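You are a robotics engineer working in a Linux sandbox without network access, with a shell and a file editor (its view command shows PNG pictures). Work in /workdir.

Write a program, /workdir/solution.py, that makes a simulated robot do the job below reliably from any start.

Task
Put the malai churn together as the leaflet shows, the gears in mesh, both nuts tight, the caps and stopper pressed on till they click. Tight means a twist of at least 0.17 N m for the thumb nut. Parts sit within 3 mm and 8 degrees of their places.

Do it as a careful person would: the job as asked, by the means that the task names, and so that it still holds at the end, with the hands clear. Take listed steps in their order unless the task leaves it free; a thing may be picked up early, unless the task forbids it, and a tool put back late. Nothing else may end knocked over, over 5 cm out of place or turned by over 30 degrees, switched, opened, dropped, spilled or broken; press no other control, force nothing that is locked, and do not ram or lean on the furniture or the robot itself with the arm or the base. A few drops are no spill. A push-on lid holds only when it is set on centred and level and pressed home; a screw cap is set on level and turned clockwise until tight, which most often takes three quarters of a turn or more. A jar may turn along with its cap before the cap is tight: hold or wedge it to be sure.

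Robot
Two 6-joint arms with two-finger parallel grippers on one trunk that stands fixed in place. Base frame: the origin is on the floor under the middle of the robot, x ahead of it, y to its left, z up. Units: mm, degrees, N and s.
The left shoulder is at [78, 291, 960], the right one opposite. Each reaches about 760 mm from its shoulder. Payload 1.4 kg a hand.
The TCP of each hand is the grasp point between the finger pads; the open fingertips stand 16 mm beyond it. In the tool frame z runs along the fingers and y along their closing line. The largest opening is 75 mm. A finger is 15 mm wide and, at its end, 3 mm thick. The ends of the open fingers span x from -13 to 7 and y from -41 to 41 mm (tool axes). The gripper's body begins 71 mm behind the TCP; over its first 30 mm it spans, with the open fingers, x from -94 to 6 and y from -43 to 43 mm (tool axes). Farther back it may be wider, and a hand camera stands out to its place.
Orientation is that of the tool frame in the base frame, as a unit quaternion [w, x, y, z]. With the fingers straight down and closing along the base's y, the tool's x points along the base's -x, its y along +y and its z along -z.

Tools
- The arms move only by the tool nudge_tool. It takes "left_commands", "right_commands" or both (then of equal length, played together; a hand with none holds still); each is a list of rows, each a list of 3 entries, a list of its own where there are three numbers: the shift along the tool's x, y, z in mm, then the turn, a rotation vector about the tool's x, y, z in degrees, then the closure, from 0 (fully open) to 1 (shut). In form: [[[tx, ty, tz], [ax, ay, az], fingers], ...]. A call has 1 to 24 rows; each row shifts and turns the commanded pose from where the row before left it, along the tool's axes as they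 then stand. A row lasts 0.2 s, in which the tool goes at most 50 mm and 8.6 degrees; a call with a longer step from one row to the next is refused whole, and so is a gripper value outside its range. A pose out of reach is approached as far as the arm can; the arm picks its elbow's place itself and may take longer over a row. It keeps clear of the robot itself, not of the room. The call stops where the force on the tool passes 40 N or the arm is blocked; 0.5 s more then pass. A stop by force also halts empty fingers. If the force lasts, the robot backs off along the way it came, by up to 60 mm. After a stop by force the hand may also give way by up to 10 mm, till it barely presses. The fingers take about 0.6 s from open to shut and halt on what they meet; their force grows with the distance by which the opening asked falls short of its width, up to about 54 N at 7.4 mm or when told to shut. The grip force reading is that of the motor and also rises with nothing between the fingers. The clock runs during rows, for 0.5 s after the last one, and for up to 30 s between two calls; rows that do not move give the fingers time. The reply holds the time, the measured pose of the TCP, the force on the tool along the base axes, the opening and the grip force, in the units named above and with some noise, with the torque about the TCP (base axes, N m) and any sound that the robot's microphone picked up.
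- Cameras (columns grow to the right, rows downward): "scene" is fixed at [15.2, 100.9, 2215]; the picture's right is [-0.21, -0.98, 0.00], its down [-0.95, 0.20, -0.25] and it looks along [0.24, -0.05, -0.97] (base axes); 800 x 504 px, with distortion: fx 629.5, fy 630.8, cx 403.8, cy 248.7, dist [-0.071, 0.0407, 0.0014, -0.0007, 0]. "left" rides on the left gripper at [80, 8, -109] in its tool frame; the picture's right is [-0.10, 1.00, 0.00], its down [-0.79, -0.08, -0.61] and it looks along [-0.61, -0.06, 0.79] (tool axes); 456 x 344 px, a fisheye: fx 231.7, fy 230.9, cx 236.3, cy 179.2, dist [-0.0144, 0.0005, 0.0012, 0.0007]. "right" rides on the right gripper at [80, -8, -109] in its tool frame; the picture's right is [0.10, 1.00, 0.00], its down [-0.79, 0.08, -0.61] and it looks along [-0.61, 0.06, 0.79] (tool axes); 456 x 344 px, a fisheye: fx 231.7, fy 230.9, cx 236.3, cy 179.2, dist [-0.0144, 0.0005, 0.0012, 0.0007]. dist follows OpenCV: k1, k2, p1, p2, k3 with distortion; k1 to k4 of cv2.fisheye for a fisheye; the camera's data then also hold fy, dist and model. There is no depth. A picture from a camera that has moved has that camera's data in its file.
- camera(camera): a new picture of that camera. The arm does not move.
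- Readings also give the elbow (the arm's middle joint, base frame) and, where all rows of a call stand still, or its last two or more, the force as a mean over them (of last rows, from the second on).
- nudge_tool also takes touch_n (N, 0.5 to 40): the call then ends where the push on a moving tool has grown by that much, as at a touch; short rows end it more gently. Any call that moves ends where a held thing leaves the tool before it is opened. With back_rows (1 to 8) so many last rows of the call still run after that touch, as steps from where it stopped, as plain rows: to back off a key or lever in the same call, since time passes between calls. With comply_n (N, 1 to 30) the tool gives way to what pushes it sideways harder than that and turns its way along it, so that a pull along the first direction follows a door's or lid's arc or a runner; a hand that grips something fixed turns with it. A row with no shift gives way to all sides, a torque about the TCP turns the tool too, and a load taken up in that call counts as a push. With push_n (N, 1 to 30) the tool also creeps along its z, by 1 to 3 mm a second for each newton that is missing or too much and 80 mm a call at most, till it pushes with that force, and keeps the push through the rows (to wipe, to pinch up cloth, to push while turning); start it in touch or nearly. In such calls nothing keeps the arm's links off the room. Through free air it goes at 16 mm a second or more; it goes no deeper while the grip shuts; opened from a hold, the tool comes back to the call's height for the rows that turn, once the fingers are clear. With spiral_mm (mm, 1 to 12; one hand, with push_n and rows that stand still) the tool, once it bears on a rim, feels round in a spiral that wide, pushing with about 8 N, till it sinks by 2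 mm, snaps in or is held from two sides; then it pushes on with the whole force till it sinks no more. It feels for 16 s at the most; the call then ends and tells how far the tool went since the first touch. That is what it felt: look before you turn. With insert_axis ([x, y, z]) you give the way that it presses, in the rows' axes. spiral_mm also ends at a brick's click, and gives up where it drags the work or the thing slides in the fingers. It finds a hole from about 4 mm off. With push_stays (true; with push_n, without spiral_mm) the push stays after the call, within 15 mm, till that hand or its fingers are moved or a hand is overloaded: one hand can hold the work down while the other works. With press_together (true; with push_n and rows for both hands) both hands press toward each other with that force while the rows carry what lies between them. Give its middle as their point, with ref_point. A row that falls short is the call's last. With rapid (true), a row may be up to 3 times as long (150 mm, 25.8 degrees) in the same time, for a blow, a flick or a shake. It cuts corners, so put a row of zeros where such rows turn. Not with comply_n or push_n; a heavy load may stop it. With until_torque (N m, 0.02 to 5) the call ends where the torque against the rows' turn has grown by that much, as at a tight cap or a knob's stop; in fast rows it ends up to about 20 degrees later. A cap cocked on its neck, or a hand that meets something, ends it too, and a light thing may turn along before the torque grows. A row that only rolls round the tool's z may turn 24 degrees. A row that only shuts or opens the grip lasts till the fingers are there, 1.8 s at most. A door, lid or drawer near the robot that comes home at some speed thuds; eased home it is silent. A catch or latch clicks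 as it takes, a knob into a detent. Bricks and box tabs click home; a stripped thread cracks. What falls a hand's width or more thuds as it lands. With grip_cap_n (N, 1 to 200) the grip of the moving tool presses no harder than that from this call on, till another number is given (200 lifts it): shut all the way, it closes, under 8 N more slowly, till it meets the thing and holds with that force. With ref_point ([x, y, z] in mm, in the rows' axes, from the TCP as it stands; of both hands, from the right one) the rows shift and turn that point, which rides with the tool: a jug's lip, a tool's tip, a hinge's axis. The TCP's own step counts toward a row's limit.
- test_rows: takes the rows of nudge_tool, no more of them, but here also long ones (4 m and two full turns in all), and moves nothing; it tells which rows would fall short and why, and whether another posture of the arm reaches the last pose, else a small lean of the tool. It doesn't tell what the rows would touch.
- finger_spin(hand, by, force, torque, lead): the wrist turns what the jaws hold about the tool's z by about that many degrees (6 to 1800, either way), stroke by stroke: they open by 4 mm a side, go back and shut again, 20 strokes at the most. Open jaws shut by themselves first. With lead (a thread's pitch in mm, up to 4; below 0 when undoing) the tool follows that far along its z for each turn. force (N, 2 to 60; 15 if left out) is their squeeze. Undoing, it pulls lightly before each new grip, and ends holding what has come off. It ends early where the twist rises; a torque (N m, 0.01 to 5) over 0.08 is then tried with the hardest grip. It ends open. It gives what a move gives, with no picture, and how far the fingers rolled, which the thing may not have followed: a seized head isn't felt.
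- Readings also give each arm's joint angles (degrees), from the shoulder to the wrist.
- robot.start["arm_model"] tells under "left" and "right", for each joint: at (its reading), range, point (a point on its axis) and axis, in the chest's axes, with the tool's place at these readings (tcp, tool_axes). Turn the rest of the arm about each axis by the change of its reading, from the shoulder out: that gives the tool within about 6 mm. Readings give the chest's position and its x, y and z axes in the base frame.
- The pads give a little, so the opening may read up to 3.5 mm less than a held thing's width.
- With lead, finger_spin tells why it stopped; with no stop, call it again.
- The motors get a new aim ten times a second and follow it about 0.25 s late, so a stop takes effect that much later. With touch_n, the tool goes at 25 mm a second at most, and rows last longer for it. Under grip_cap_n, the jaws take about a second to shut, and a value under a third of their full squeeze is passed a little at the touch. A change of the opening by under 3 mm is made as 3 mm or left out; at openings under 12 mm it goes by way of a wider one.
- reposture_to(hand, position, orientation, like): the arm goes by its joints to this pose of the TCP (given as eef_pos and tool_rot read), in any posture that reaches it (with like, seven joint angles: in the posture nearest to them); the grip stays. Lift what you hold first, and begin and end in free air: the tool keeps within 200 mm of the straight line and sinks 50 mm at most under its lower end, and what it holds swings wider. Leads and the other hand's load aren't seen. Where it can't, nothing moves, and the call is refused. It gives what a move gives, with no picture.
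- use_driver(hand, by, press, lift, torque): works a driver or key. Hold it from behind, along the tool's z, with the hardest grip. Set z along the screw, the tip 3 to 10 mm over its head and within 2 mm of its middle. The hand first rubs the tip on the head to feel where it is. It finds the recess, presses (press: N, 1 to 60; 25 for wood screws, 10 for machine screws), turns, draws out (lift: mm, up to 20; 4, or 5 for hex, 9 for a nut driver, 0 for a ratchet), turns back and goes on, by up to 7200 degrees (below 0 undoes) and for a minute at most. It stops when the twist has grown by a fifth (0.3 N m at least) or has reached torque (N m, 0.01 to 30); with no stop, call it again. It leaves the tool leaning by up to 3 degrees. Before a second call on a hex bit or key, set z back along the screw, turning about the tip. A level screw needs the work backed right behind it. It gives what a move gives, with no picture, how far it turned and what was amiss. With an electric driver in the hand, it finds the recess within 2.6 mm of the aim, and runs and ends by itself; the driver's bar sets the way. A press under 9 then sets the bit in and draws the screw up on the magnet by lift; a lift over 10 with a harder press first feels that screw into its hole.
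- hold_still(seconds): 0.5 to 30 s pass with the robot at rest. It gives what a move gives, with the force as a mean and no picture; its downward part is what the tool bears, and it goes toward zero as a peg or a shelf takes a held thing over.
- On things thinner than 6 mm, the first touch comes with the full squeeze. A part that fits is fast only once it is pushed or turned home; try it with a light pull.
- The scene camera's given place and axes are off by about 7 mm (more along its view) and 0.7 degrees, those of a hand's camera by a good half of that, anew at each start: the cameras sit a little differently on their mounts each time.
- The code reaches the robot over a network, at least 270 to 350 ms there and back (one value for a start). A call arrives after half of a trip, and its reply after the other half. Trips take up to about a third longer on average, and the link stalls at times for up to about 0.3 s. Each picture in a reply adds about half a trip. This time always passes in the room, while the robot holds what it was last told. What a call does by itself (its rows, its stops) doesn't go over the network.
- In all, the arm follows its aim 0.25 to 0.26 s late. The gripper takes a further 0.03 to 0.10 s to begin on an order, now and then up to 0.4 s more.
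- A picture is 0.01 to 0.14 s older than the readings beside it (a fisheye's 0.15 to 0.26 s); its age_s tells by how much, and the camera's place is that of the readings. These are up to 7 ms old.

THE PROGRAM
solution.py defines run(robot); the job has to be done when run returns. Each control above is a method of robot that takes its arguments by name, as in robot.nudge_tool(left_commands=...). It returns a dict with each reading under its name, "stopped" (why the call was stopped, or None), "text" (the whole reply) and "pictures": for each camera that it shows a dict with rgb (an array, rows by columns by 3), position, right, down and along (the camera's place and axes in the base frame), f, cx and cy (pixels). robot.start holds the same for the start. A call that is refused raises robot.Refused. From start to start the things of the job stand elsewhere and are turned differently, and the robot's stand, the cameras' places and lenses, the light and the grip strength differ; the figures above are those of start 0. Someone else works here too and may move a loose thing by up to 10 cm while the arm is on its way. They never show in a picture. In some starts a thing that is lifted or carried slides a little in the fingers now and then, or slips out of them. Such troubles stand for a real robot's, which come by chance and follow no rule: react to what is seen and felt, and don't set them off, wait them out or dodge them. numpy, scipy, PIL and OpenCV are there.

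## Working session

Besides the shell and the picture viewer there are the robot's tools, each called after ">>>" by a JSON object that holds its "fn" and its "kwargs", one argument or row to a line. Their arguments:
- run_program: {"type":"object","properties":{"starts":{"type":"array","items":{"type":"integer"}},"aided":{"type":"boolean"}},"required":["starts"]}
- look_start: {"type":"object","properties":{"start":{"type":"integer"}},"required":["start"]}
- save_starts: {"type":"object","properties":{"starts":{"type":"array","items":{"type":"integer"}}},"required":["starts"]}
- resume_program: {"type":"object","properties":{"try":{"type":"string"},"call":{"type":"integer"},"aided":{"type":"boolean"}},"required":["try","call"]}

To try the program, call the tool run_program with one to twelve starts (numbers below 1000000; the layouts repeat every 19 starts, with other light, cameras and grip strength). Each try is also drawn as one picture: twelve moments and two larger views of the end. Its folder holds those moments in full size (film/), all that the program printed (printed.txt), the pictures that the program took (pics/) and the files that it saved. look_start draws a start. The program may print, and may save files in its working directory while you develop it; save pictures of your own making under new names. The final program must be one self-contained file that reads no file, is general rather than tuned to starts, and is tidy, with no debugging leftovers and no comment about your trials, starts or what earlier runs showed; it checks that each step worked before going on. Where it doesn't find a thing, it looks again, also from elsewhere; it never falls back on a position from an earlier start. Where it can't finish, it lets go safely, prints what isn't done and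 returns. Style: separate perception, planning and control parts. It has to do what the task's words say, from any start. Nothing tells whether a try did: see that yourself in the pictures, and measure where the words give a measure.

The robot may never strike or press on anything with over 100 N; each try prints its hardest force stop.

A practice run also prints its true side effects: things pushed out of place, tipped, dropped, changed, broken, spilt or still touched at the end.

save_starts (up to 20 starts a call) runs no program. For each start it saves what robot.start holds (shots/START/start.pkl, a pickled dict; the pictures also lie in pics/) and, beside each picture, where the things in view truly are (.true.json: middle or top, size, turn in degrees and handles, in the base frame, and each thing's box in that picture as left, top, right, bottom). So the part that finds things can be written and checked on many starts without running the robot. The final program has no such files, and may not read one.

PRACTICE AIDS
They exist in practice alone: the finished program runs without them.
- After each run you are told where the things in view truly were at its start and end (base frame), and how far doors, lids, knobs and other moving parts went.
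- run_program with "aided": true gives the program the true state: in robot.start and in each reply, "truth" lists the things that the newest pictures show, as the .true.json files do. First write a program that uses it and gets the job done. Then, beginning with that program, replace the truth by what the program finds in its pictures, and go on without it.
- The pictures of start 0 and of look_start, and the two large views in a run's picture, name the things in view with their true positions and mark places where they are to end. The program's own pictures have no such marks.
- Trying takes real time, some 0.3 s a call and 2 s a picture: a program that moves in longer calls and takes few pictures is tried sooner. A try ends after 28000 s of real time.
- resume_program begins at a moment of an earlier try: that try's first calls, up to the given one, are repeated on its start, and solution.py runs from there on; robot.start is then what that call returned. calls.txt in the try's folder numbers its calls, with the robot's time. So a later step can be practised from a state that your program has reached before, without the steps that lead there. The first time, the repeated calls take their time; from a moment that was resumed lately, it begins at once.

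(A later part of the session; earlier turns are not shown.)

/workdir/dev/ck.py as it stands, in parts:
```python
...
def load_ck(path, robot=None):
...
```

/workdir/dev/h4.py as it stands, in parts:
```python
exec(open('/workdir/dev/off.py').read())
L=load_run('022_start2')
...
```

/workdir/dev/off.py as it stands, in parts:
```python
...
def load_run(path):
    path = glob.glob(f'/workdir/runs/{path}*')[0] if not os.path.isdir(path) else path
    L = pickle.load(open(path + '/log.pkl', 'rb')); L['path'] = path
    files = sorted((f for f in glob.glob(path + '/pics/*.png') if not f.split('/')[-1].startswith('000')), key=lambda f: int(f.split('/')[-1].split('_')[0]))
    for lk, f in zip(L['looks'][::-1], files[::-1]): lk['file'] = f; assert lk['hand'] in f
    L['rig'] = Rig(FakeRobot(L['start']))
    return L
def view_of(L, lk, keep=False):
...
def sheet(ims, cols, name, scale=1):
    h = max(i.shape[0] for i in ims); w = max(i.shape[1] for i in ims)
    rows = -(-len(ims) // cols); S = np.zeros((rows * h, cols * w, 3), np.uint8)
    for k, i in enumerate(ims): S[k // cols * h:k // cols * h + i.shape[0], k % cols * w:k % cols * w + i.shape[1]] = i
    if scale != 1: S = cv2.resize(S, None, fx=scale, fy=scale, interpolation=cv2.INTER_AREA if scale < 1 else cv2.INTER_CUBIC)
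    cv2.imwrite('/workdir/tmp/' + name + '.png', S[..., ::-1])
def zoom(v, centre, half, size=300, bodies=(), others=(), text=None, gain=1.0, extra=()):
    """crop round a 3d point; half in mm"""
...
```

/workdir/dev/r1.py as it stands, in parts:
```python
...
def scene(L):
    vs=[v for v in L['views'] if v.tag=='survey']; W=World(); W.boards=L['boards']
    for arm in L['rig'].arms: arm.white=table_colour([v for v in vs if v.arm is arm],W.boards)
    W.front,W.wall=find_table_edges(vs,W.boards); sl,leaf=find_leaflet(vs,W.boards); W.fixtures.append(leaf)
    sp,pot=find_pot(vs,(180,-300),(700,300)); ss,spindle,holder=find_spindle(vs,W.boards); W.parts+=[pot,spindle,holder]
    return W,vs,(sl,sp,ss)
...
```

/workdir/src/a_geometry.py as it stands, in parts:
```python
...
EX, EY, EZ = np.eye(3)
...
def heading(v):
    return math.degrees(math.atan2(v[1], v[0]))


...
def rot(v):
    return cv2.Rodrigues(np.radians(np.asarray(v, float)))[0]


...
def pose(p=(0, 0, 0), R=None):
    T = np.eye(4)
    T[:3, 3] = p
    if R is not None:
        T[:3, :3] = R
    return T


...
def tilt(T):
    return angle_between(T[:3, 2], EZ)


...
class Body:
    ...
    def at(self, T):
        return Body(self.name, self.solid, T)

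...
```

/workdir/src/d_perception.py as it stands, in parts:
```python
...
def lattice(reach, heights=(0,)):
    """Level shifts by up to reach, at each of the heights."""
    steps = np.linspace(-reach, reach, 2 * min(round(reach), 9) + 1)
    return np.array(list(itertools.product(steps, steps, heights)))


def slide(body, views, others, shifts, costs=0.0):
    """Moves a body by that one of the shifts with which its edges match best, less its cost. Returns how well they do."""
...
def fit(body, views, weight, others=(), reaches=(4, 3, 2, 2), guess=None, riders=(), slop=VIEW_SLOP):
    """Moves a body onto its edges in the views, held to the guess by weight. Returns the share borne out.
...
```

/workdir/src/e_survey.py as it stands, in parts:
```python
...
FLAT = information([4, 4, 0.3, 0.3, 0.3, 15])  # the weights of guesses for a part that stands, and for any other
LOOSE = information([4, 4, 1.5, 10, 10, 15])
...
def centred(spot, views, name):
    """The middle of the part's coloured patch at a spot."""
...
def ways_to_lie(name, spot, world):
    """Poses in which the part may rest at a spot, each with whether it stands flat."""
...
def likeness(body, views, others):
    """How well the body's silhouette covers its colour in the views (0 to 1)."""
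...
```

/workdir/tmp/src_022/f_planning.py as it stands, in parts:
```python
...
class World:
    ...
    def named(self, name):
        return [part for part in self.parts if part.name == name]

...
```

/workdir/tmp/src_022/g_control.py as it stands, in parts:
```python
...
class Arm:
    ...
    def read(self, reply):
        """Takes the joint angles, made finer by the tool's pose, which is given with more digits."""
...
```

```bash
cd /workdir; for r in 022_start0 022_start1 022_start2 022_start5; do echo == $r; grep -n -E "UNSEEN|FOUND CHURN" runs/$r/log.txt | head -20 | cut -c1-100 | tr '\n' ';'; echo; grep -E "\] +(pot|lid) [01]" runs/$r/log.txt | awk '{printf "%s:%s ", substr($3,1,1), $4}' | cut -c1-1500; echo; done; ls runs/022_start2/*.pkl | tr '\n' ' '
```

```text
== 022_start0

p:0.63 p:0.73 p:0.69 p:0.68 p:0.74 p:0.71 p:0.71 p:0.72 p:0.70 p:0.71 p:0.76 p:0.76 p:0.75 p:0.73 p:0.76 

== 022_start1
317:[452 40s]  POT UNSEEN 0.21;357:[510 42s]  POT UNSEEN 0.15;
p:0.52 p:0.65 p:0.62 p:0.61 p:0.64 p:0.63 p:0.62 p:0.63 p:0.62 p:0.60 p:0.63 p:0.65 p:0.66 p:0.66 p:0.68 p:0.68 p:0.67 p:0.69 p:0.67 p:0.69 p:0.72 p:0.68 p:0.71 p:0.70 p:0.74 p:0.73 p:0.71 p:0.75 p:0.64 p:0.45 p:0.52 p:0.58 p:0.43 p:0.41 p:0.46 p:0.42 p:0.44 p:0.51 p:0.54 

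== 022_start2
606:[744 57s]  POT UNSEEN 0.25;1180:[1331 85s]  POT UNSEEN 0.24;1574:[1779 94s]  POT UNSEEN 0.16;1590:[1795 94s]  POT UNSEEN 0.14;1591:[1830 97s] FOUND CHURN 0.11 TRUE [320.0, -14.0, 792.0] yaw 132 tilt 0 err [-6.8 56.6  0.1];1593:[1832 97s]  POT UNSEEN 0.15;1594:[1867 100s] FOUND CHURN 0.11 TRUE [320.0, -14.0, 792.0] yaw 132 tilt 0 err [-5.8 57.5  0.3];1596:[1869 100s]  POT UNSEEN 0.16;1597:[1904 103s] FOUND CHURN 0.11 TRUE [320.0, -14.0, 792.0] yaw 132 tilt 0 err [-6.8 56.9  0.2];1611:[1937 105s]  POT UNSEEN 0.15;1612:[1972 108s] FOUND CHURN 0.14 TRUE [320.0, -14.0, 792.0] yaw 132 tilt 0 err [  1.8 -59.4   0.1];1614:[1974 108s]  POT UNSEEN 0.10;1615:[2009 111s] FOUND CHURN 0.12 TRUE [320.0, -14.0, 792.0] yaw 132 tilt 0 err [-5.2 54.8  0.2];1617:[2011 111s]  POT UNSEEN 0.10;1618:[2046 114s] FOUND CHURN 0.15 TRUE [320.0, -14.0, 792.0] yaw 132 tilt 0 err [  1.5 -55.5   0.3];1632:[2080 116s]  POT UNSEEN 0.19;1633:[2115 119s] FOUND CHURN 0.15 TRUE [320.0, -14.0, 792.0] yaw 132 tilt 0 err [ 15.1 -23.1   0.2];1635:[2117 119s]  POT UNSEEN 0.12;1636:[2152 122s] FOUND CHURN 0.15 TRUE [320.0, -14.0, 792.0] yaw 132 tilt 0 err [ 17.3 -23.2   0.3];1638:[2154 122s]  POT UNSEEN 0.11;
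p:0.59 p:0.62 p:0.57 p:0.59 p:0.61 p:0.60 p:0.59 p:0.62 p:0.65 p:0.65 p:0.63 p:0.63 p:0.64 p:0.62 p:0.61 p:0.62 p:0.64 p:0.62 p:0.71 p:0.70 p:0.65 p:0.67 p:0.69 p:0.68 p:0.70 p:0.69 p:0.67 p:0.66 p:0.69 p:0.70 p:0.65 p:0.62 p:0.71 p:0.63 p:0.65 p:0.66 p:0.65 p:0.73 p:0.52 p:0.67 p:0.67 p:0.58 p:0.73 p:0.72 p:0.54 p:0.49 p:0.60 p:0.61 p:0.43 p:0.52 p:0.54 p:0.37 p:0.38 p:0.55 l:0.57 p:0.64 l:0.63 p:0.63 l:0.64 p:0.65 l:0.67 p:0.47 l:0.65 p:0.36 l:0.58 p:0.64 l:0.58 p:0.63 l:0.61 p:0.65 l:0.67 p:0.59 l:0.67 p:0.64 l:0.67 p:0.64 l:0.65 p:0.65 l:0.66 p:0.53 l:0.65 p:0.65 l:0.66 p:0.62 l:0.65 p:0.67 l:0.67 p:0.65 l:0.67 p:0.66 l:0.68 p:0.62 l:0.66 p:0.62 l:0.65 p:0.61 l:0.63 p:0.64 l:0.64 p:0.64 l:0.65 p:0.66 l:0.68 p:0.65 l:0.70 p:0.62 l:0.70 p:0.63 l:0.71 p:0.58 l:0.70 p:0.58 l:0.69 p:0.56 l:0.67 p:0.58 l:0.67 p:0.64 l:0.68 p:0.61 l:0.70 p:0.63 l:0.72 p:0.59 l:0.70 p:0.63 l:0.71 p:0.63 l:0.71 p:0.52 l:0.68 p:0.57 l:0.67 p:0.66 l:0.68 p:0.55 l:0.68 p:0.54 l:0.67 p:0.58 l:0.67 p:0.55 l:0.65 p:0.58 l:0.66 p:0.52 l:0.66 p:0.67 l:0.73 p:0.50 l:0.67 p:0.45 l:0.63 p:0.44 l:0.57 p:0.46 l:0.55 p:0.46 l:0.55 p:0.46 l:0.55 p:0.51 l:0.58 p:0.48 l:0.56 p:0.43 l:0.57 p:0.45 l:0.57 p:0.50 l:0.60 p:0.45 l:0.59 p:0.47 l:0.59 p:0.31 l:0.54 p:0.33 l:0.47 p:0.28 l:0.27 p:0.34 l:0.30 p:0.30 l:0.29 p:0.33 l:0.31 p:0.32 l:0.29 p:0.35 l:0.30 p:0.34 l:0.30 p:0.32 l:0.30 p:0.59 l:0.49 p:0.59 l:0.62 p:0.51 l:0.64 p:0.43 l:0.60 p:0.45 l:0.54 p:0.47 l:0.53 p:0.48 l:0.55 p:0.48 l:0.57 p:0.48 l:0.56 p:0.53 l:

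== 022_start5
24:[188 31s] FOUND CHURN 0.66 TRUE [436.0, 20.0, 792.0] yaw 166 tilt 0 err [-0.3 -0.4 -0. ];485:[892 85s]  POT UNSEEN 0.24;
p:0.53 p:0.62 p:0.56 p:0.60 p:0.62 p:0.65 p:0.64 p:0.63 p:0.63 p:0.60 p:0.59 p:0.62 p:0.63 p:0.64 p:0.62 p:0.63 p:0.62 p:0.61 p:0.61 p:0.61 p:0.63 p:0.63 p:0.60 p:0.55 p:0.57 p:0.59 p:0.47 p:0.52 p:0.51 p:0.53 p:0.59 l:0.60 p:0.63 l:0.63 p:0.61 l:0.64 p:0.60 l:0.64 p:0.59 l:0.64 p:0.60 l:0.63 p:0.60 l:0.63 p:0.65 l:0.69 p:0.66 l:0.72 p:0.62 l:0.71 p:0.56 l:0.70 p:0.63 l:0.70 p:0.43 l:0.66 p:0.55 l:0.66 p:0.57 l:0.64 p:0.55 l:0.63 p:0.55 l:0.63 p:0.56 l:0.62 p:0.66 l:0.73 p:0.53 l:0.67 p:0.46 l:0.62 p:0.46 l:0.54 p:0.44 l:0.51 p:0.48 l:0.52 p:0.42 l:0.51 p:0.51 l:0.58 

runs/022_start2/ck_1013.pkl runs/022_start2/ck_1028.pkl runs/022_start2/ck_1064.pkl runs/022_start2/ck_1094.pkl runs/022_start2/ck_1119.pkl runs/022_start2/ck_1134.pkl runs/022_start2/ck_1156.pkl runs/022_start2/ck_1181.pkl runs/022_start2/ck_1204.pkl runs/022_start2/ck_1293.pkl runs/022_start2/ck_139.pkl runs/022_start2/ck_1482.pkl runs/022_start2/ck_1721.pkl runs/022_start2/ck_1779.pkl runs/022_start2/ck_1904.pkl runs/022_start2/ck_1907.pkl runs/022_start2/ck_2046.pkl runs/022_start2/ck_2049.pkl runs/022_start2/ck_215.pkl runs/022_start2/ck_2189.pkl runs/022_start2/ck_2192.pkl runs/022_start2/ck_2333.pkl runs/022_start2/ck_2336.pkl runs/022_start2/ck_2475.pkl runs/022_start2/ck_249.pkl runs/022_start2/ck_303.pkl runs/022_start2/ck_388.pkl runs/022_start2/ck_401.pkl runs/022_start2/ck_422.pkl runs/022_start2/ck_564.pkl runs/022_start2/ck_655.pkl runs/022_start2/ck_818.pkl runs/022_start2/ck_873.pkl runs/022_start2/log.pkl 
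```

```bash
cd /workdir; cat > dev/u1.py <<'E'
exec(open('/workdir/dev/off.py').read())
ims=[]
for r,calls in (('022_start1',(452,510)),('022_start2',(744,1331,1779,1795)),('022_start5',(892,))):
    L=load_run(r)
    for c in calls:
        lk=[l for l in L['looks'] if l['call']<=c][-1]
        im=cv2.imread(lk['file'])[...,::-1].copy(); cv2.putText(im,f'{r} {c} {lk["by"]}',(3,13),cv2.FONT_HERSHEY_SIMPLEX,.45,(255,0,255),1); ims.append(im)
sheet(ims,4,'u1')
E
python3 dev/u1.py
```

```text
(no output)
```

View /workdir/tmp/u1.png

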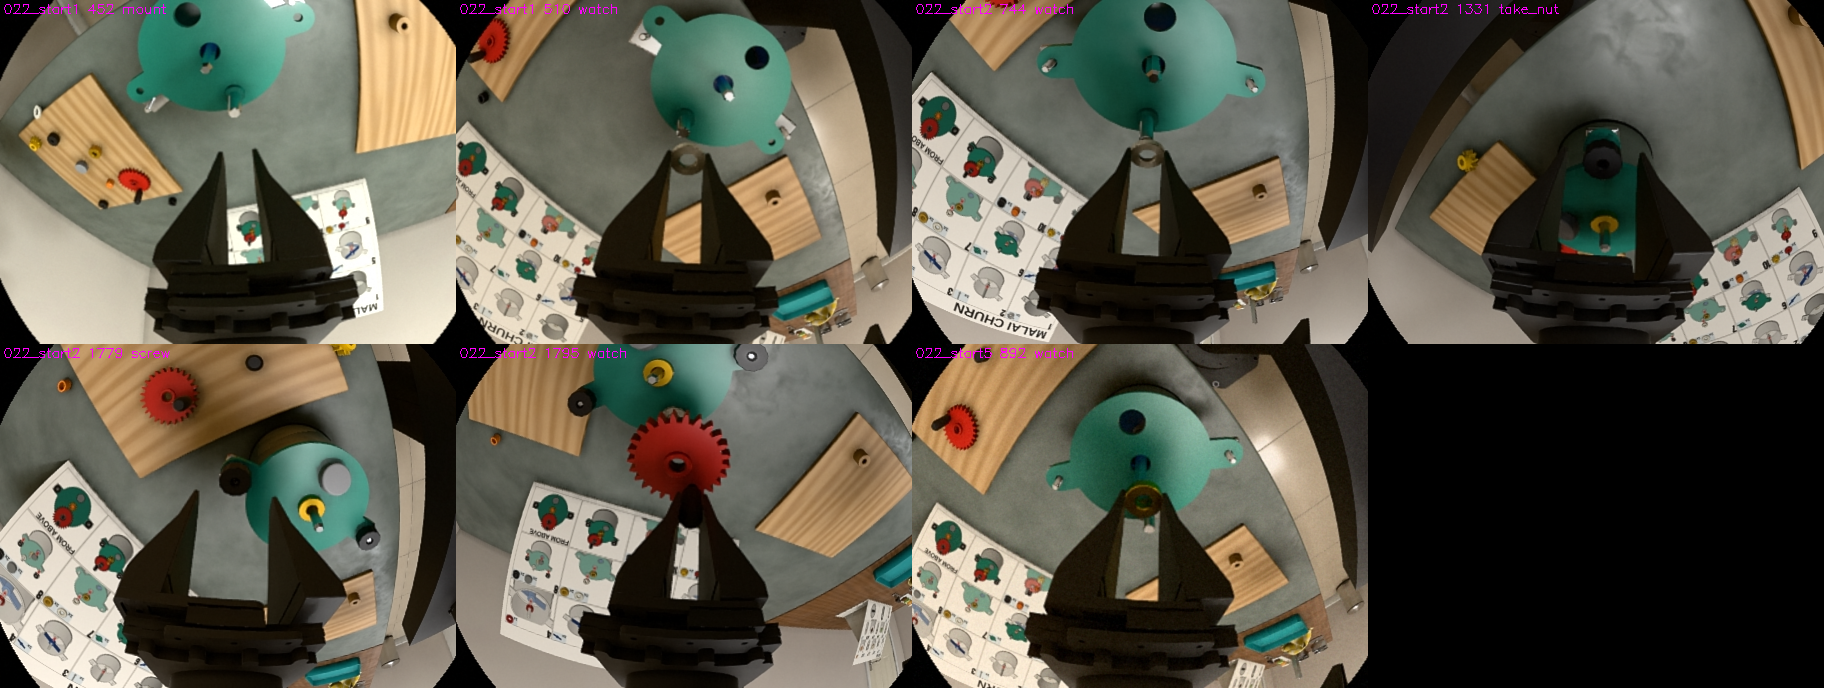

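```bash
cd /workdir; grep -h "examine" runs/022_start*/log.txt | grep -E "axle cap|nut" | cut -c1-190; cat dev/r3.py | head -40; python3 - <<'E'
import json,glob
for n in range(19):
    f=glob.glob(f'/workdir/shots/{n}/pics/*scene.true.json') or glob.glob(f'/workdir/shots/{n}/*scene.true.json')
    T=json.load(open(f[0])); T=T if isinstance(T,list) else T.get('things',T)
    print(n,[(t['name'],t.get('tilt')) for t in T if t.get('tilt',0)>3])
E
```

```text
[108 20s] examine nut [ 395.25 -271.08] 0.59 ('nut', 'tilt 0', True, 'TRUE [396.0, -268.0, 757.0] yaw -164 tilt 0 err [-0.6 -0.2  0.7]') [153, 155, 155]
[114 22s] examine nut [ 605.92 -130.87] 0.44 ('nut', 'tilt 1', False, 'TRUE [604.0, -131.0, 757.0] yaw -16 tilt 0 err [-0.4  0.3  1. ]') [155, 154, 155]
[120 24s] examine axle cap [ 410.89 -179.12] 0.60 ('axle cap', 'tilt 0', True, 'TRUE [412.0, -178.0, 757.0] yaw 89 tilt 0 err [-0.2  0.1  0.7]') [151, 150, 152]
[109 20s] examine nut [ 329.2  -336.06] 0.54 ('nut', 'tilt 0', True, 'TRUE [329.0, -334.0, 757.0] yaw 76 tilt 0 err [-0.6 -0.4  0.7]') [153, 155, 154]
[115 21s] examine nut [ 531.36 -389.93] 0.51 ('nut', 'tilt 0', True, 'TRUE [528.0, -388.0, 757.0] yaw 57 tilt 0 err [ 0.8 -0.6  0.8]') [154, 153, 153]
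[121 23s] examine axle cap [ 576.9  -226.84] 0.39 ('axle cap', 'tilt 0', True, 'TRUE [582.0, -225.0, 747.0] yaw 60 tilt 180 err [ 1.1 -0.1  0.7]') [153, 151, 151]
[107 20s] examine nut [ 460.45 -294.6 ] 0.56 ('nut', 'tilt 0', True, 'TRUE [459.0, -293.0, 757.0] yaw 103 tilt 0 err [-0.3 -0.5  0.8]') [154, 155, 153]
[113 21s] examine nut [ 505.41 -225.24] 0.47 ('nut', 'tilt 0', False, 'TRUE [502.0, -225.0, 757.0] yaw -1 tilt 0 err [ 0.2 -0.1  1.1]') [153, 155, 154]
[121 23s] examine axle cap [ 315.28 -147.54] 0.48 ('axle cap', 'tilt 0', True, 'TRUE [316.0, -147.0, 757.0] yaw 103 tilt 0 err [-0.3 -0.1  0.7]') [152, 151, 151]
[106 20s] examine nut [ 445.94 -334.44] 0.59 ('nut', 'tilt 0', True, 'TRUE [445.0, -333.0, 757.0] yaw -75 tilt 0 err [-0.7  0.   0.9]') [154, 153, 156]
[112 21s] examine nut [ 557.31 -315.72] 0.39 ('nut', 'tilt 88', False, 'TRUE [559.0, -315.0, 752.0] yaw -91 tilt 90 err [ 4.3 -0.  -0.3]') [155, 154, 154]
[118 23s] examine axle cap [ 364.32 -223.39] 0.63 ('axle cap', 'tilt 0', True, 'TRUE [365.0, -222.0, 757.0] yaw -72 tilt 0 err [-0.3 -0.3  0.6]') [151, 151, 151]
exec(open('/workdir/dev/r1.py').read().split("if __name__")[0])
GROUP={'bush':['gear'],'gear':['bush'],'nut':['axle cap'],'axle cap':['nut'],'ring':['stopper'],'stopper':['ring']}
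def true_tilt(t): return t.get('tilt',0)
only=sys.argv[2:] 
for path in sorted(glob.glob('/workdir/runs/01[23]_*'))[int(sys.argv[1])::2]:
    L=dataset(path.split('/')[-1])[0]; W,vs,sc=scene(L); ims=[]
    for t in L['parts']:
        n=AB[t['name']]
        if n not in KINDS or only and n not in only: continue
        c=np.array([*t['centre'][:2],755.]); V=nearest(L['views'],c,3); t0=time.time()
        s,b=recognise(n,c+[3,-2,0],V,W); dt=time.time()-t0
        alt=[recognise(m,c+[3,-2,0],V,W)[0] for m in GROUP.get(n,[])]
        err=b.middle-t['centre']; tl=tilt(b.T)
        bad=np.abs(err).max()>2.2 or (abs(tl-true_tilt(t))>6 and abs(180-tl-true_tilt(t))+99*(not KINDS[n].two_faced)>6) or (alt and alt[0]>s-.05)
        print('BAD' if bad else 'ok ',L['n'],'%-11s'%n,'%.2f'%s,np.round(alt,2),'err',err.round(1),'tilt %.0f true %d'%(tl,true_tilt(t)),'flat',b.flat,'d',[int(np.linalg.norm(v.T[:3,3]-c)) for v in V],'%.1fs'%dt,flush=True)
        if bad: sheet([zoom(v,b.middle,b.solid.radius+10,200,bs) for v in V for bs in ([],[b])],6,'bad_%d_%s'%(L['n'],n.replace(' ','')))
0 [('churn paddle', 90), ('churn paddle', 90), ('small gear', 39)]
1 [('churn lid', 8), ('thrust ring', 36), ('axle cap', 180)]
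2 [('churn paddle', 12), ('churn lid', 8), ('small gear', 27), ('thrust ring', 53), ('spindle cap', 180)]
3 [('churn paddle', 90), ('churn paddle', 90), ('crank gear', 15)]
4 [('churn paddle', 90)]
5 [('brass bush', 90), ('small gear', 39), ('thumb nut', 90)]
6 [('churn paddle', 12), ('paddle spacer', 180), ('filler stopper', 36)]
7 [('churn lid', 7)]
8 [('paddle spacer', 180), ('brass bush', 90), ('filler stopper', 51)]
9 [('churn lid', 9), ('axle cap', 88)]
10 [('churn paddle', 90), ('paddle spacer', 44), ('spindle cap', 180)]
11 [('churn paddle', 90)]
12 [('paddle spacer', 180), ('churn lid', 8)]
13 [('axle cap', 180)]
14 [('churn paddle', 16), ('crank gear', 14)]
15 [('churn lid', 9), ('axle cap', 88), ('thumb nut', 90)]
16 [('churn paddle', 9), ('crank gear', 12)]
17 []
18 [('churn paddle', 90), ('thrust ring', 55)]
```

```bash
cd /workdir; cat > dev/u2.py <<'E'
exec(open('/workdir/dev/off.py').read())
ims=[]
for r,c,ck_ in (('022_start1',121,None),('022_start2',121,None),('022_start0',120,None),('022_start5',112,None)):
    L=load_run(r); f=sorted(glob.glob(L['path']+'/ck_*.pkl'),key=lambda f:int(f.split('_')[-1][:-4]))[0]
    job=load_ck(f); W=job.world
    V=[v for v in job.scout.album if c-6<=v.call<=c][-3:]
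    if not V:
        for a,b in zip(L['rig'].arms,job.rig.arms): a.white=b.white; a.kin.errors=b.kin.errors
        V=[view_of(L,l,True) for l in L['looks'] if l['call']<=c][-3:]
    name='axle cap' if r!='022_start5' else 'nut'
    p=W.named(name)[-1]; W.parts.remove(p)
    res=[]
    for flip in (0,180):
        b=p.at(p.T@pose(EZ*15.1*(flip>0),rot(EX*flip))); s=fit(b,V,FLAT if name!='nut' else LOOSE,W.boards,(3,3,2,2)); res.append(b); print(r,flip,'%.2f'%s,'%.2f'%likeness(b,V,[]),b.middle)
    for v in V: ims+= [zoom(v,p.middle,18,200,gain=1.8)]+[zoom(v,p.middle,18,200,[b],gain=1.8) for b in res]
sheet(ims,9,'u2')
E
python3 dev/u2.py
```

```text
022_start1 0 0.22 0.67 [ 582.94 -225.22  747.93]
022_start1 180 0.21 0.70 [ 582.14 -225.61  747.77]
022_start2 0 0.29 0.76 [ 315.83 -147.03  757.73]
022_start2 180 0.13 0.68 [ 314.93 -147.22  757.51]
022_start0 0 0.49 0.75 [ 411.87 -177.97  757.87]
022_start0 180 0.21 0.67 [ 411.12 -178.56  757.3 ]
022_start5 0 0.26 0.63 [ 563.27 -315.12  752.06]
022_start5 180 0.09 0.48 [ 563.09 -314.95  752.62]
```

View /workdir/tmp/u2.png

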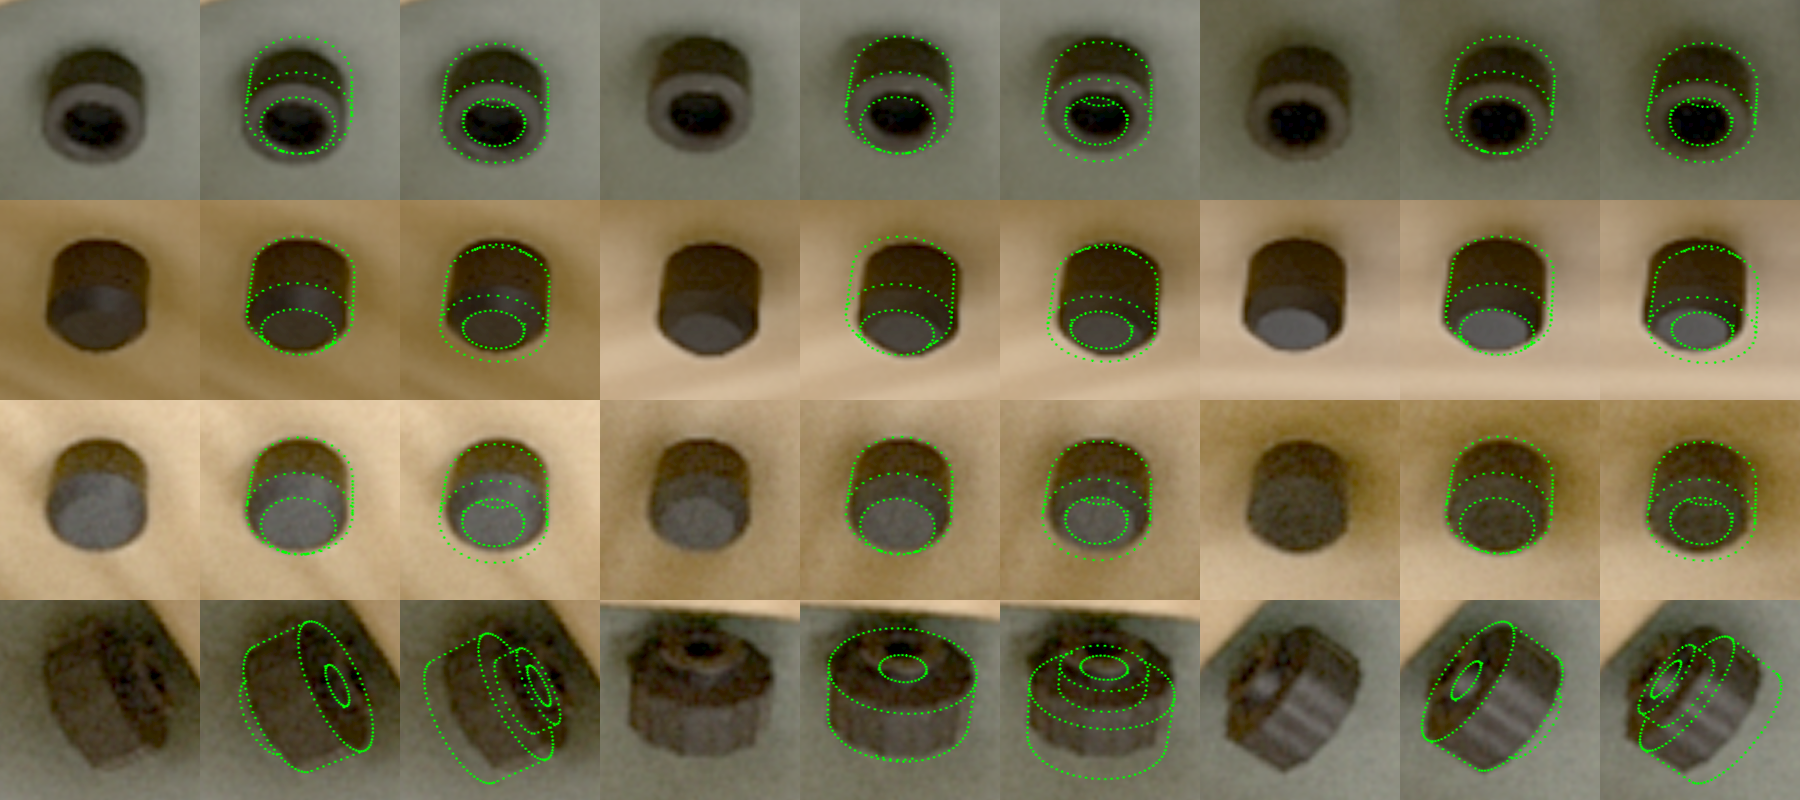

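```bash
cd /workdir; cat dev/r1.py | head -30; cat > dev/u3.py <<'E'
exec(open('/workdir/dev/off.py').read())
ims=[]
r,c='022_start5',112
L=load_run(r); f=sorted(glob.glob(L['path']+'/ck_*.pkl'),key=lambda f:int(f.split('_')[-1][:-4]))[0]
job=load_ck(f); W=job.world
V=[v for v in job.scout.album if c-6<=v.call<=c][-3:]
p=W.named('nut')[-1]; W.parts.remove(p)
res=[]
for flip in (0,180):
    b=p.at(p.T@pose(EZ*19.4*(flip>0),rot(EX*flip))); s=fit(b,V,LOOSE,W.boards,(4,3,3,2,2)); res.append(b); print(r,flip,'%.2f'%s,'%.2f'%likeness(b,V,[]),b.middle,tilt(b.T), slide(b.at(b.T),V,W.boards,lattice(1)))
for v in V: ims+= [zoom(v,p.middle,18,200,gain=1.8)]+[zoom(v,p.middle,18,200,[b],gain=1.8) for b in res]
spot=centred(np.array([557.3,-315.7,755]),V,'nut')
G=[]
for body,flat in ways_to_lie('nut',spot,W):
    m=slide(body,V,W.boards,lattice(9,(0,) if flat else (-5,-2.5,0,2.5))); G.append((m+0.3*likeness(body,V,[]),m,tilt(body.T),heading(body.T[:3,2]),body.middle))
for g in sorted(G,key=lambda g:-g[0])[:14]: print(np.round(g[:4],2),g[4])
print(heading(res[1].T[:3,2]))
sheet(ims,9,'u2')
E
python3 dev/u3.py
```

```text
exec(open('/workdir/dev/off.py').read())
def scene(L):
    vs=[v for v in L['views'] if v.tag=='survey']; W=World(); W.boards=L['boards']
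    for arm in L['rig'].arms: arm.white=table_colour([v for v in vs if v.arm is arm],W.boards)
    W.front,W.wall=find_table_edges(vs,W.boards); sl,leaf=find_leaflet(vs,W.boards); W.fixtures.append(leaf)
    sp,pot=find_pot(vs,(180,-300),(700,300)); ss,spindle,holder=find_spindle(vs,W.boards); W.parts+=[pot,spindle,holder]
    return W,vs,(sl,sp,ss)
if __name__=='__main__':
  for path in sorted(glob.glob('/workdir/runs/01[23]_*')):
    L=dataset(path.split('/')[-1])[0]; t0=time.time(); W,vs,sc=scene(L); pot,spindle,_=W.parts; leaf=W.fixtures[1]
    T={AB[t['name']]:t for t in L['parts']}; c=np.array(T['pot']['centre']); lf=truth_of(L).get('churn leaflet',[dict(centre=[0,0,0],yaw=0)])[0]
    print(L['n'],np.round(sc,2),'front',W.front-c[0],'wall',W.wall-c[1],'pot',(pot.T[:3,3]-c)[:2].round(1),round(wrap(heading(pot.T[:3,0])-T['pot']['yaw'],180),1),'spi',(spindle.T[:3,3]-T['spindle']['centre'])[:2].round(1),apply(inv(W.boards[0].T),spindle.T[:3,3])[:2].round(1),round(wrap(heading(W.boards[0].T[:3,0])-T['spindle']['yaw'],60)),'leaf',(apply(leaf.T,[96,0,0])-lf['centre'])[:2].round(),round(heading(leaf.T[:3,0])-lf['yaw']-90),'%.1fs'%(time.time()-t0))
022_start5 0 0.27 0.63 [ 563.3  -315.12  752.03] 88.46975401444618 0.15802784000689088
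022_start5 180 0.23 0.63 [ 559.18 -314.99  752.15] 90.54330889087295 0.13196751619198513
[  0.33   0.15  90.   180.  ] [ 564.15 -315.66  750.05]
[ 0.31  0.12 90.    0.  ] [ 560.25 -315.66  750.05]
[ 0.3   0.12 28.   -1.76] [ 559.02 -314.64  745.17]
[ 0.3   0.11 15.   -1.76] [ 561.33 -314.65  749.22]
[  0.29   0.1   90.   160.  ] [ 562.06 -316.16  752.55]
[  0.29   0.1  165.   178.24] [ 562.08 -314.67  754.07]
[0.28 0.1  0.   0.  ] [ 562.7  -315.66  747.55]
[   0.27    0.09   90.   -160.  ] [ 562.06 -313.16  752.55]
[  0.27   0.14 112.   178.24] [ 554.04 -314.7   751.93]
[   0.27    0.1    90.   -100.  ] [ 557.95 -312.23  755.05]
[  0.27   0.11  90.   -80.  ] [ 556.45 -310.23  755.05]
[  0.26   0.09 152.   178.24] [ 561.38 -314.68  747.54]
[ 0.26  0.1  40.   -1.76] [ 556.77 -314.63  748.08]
[  0.26   0.09 126.   178.24] [ 562.87 -314.7   754.56]
-1.3397132330008052
```

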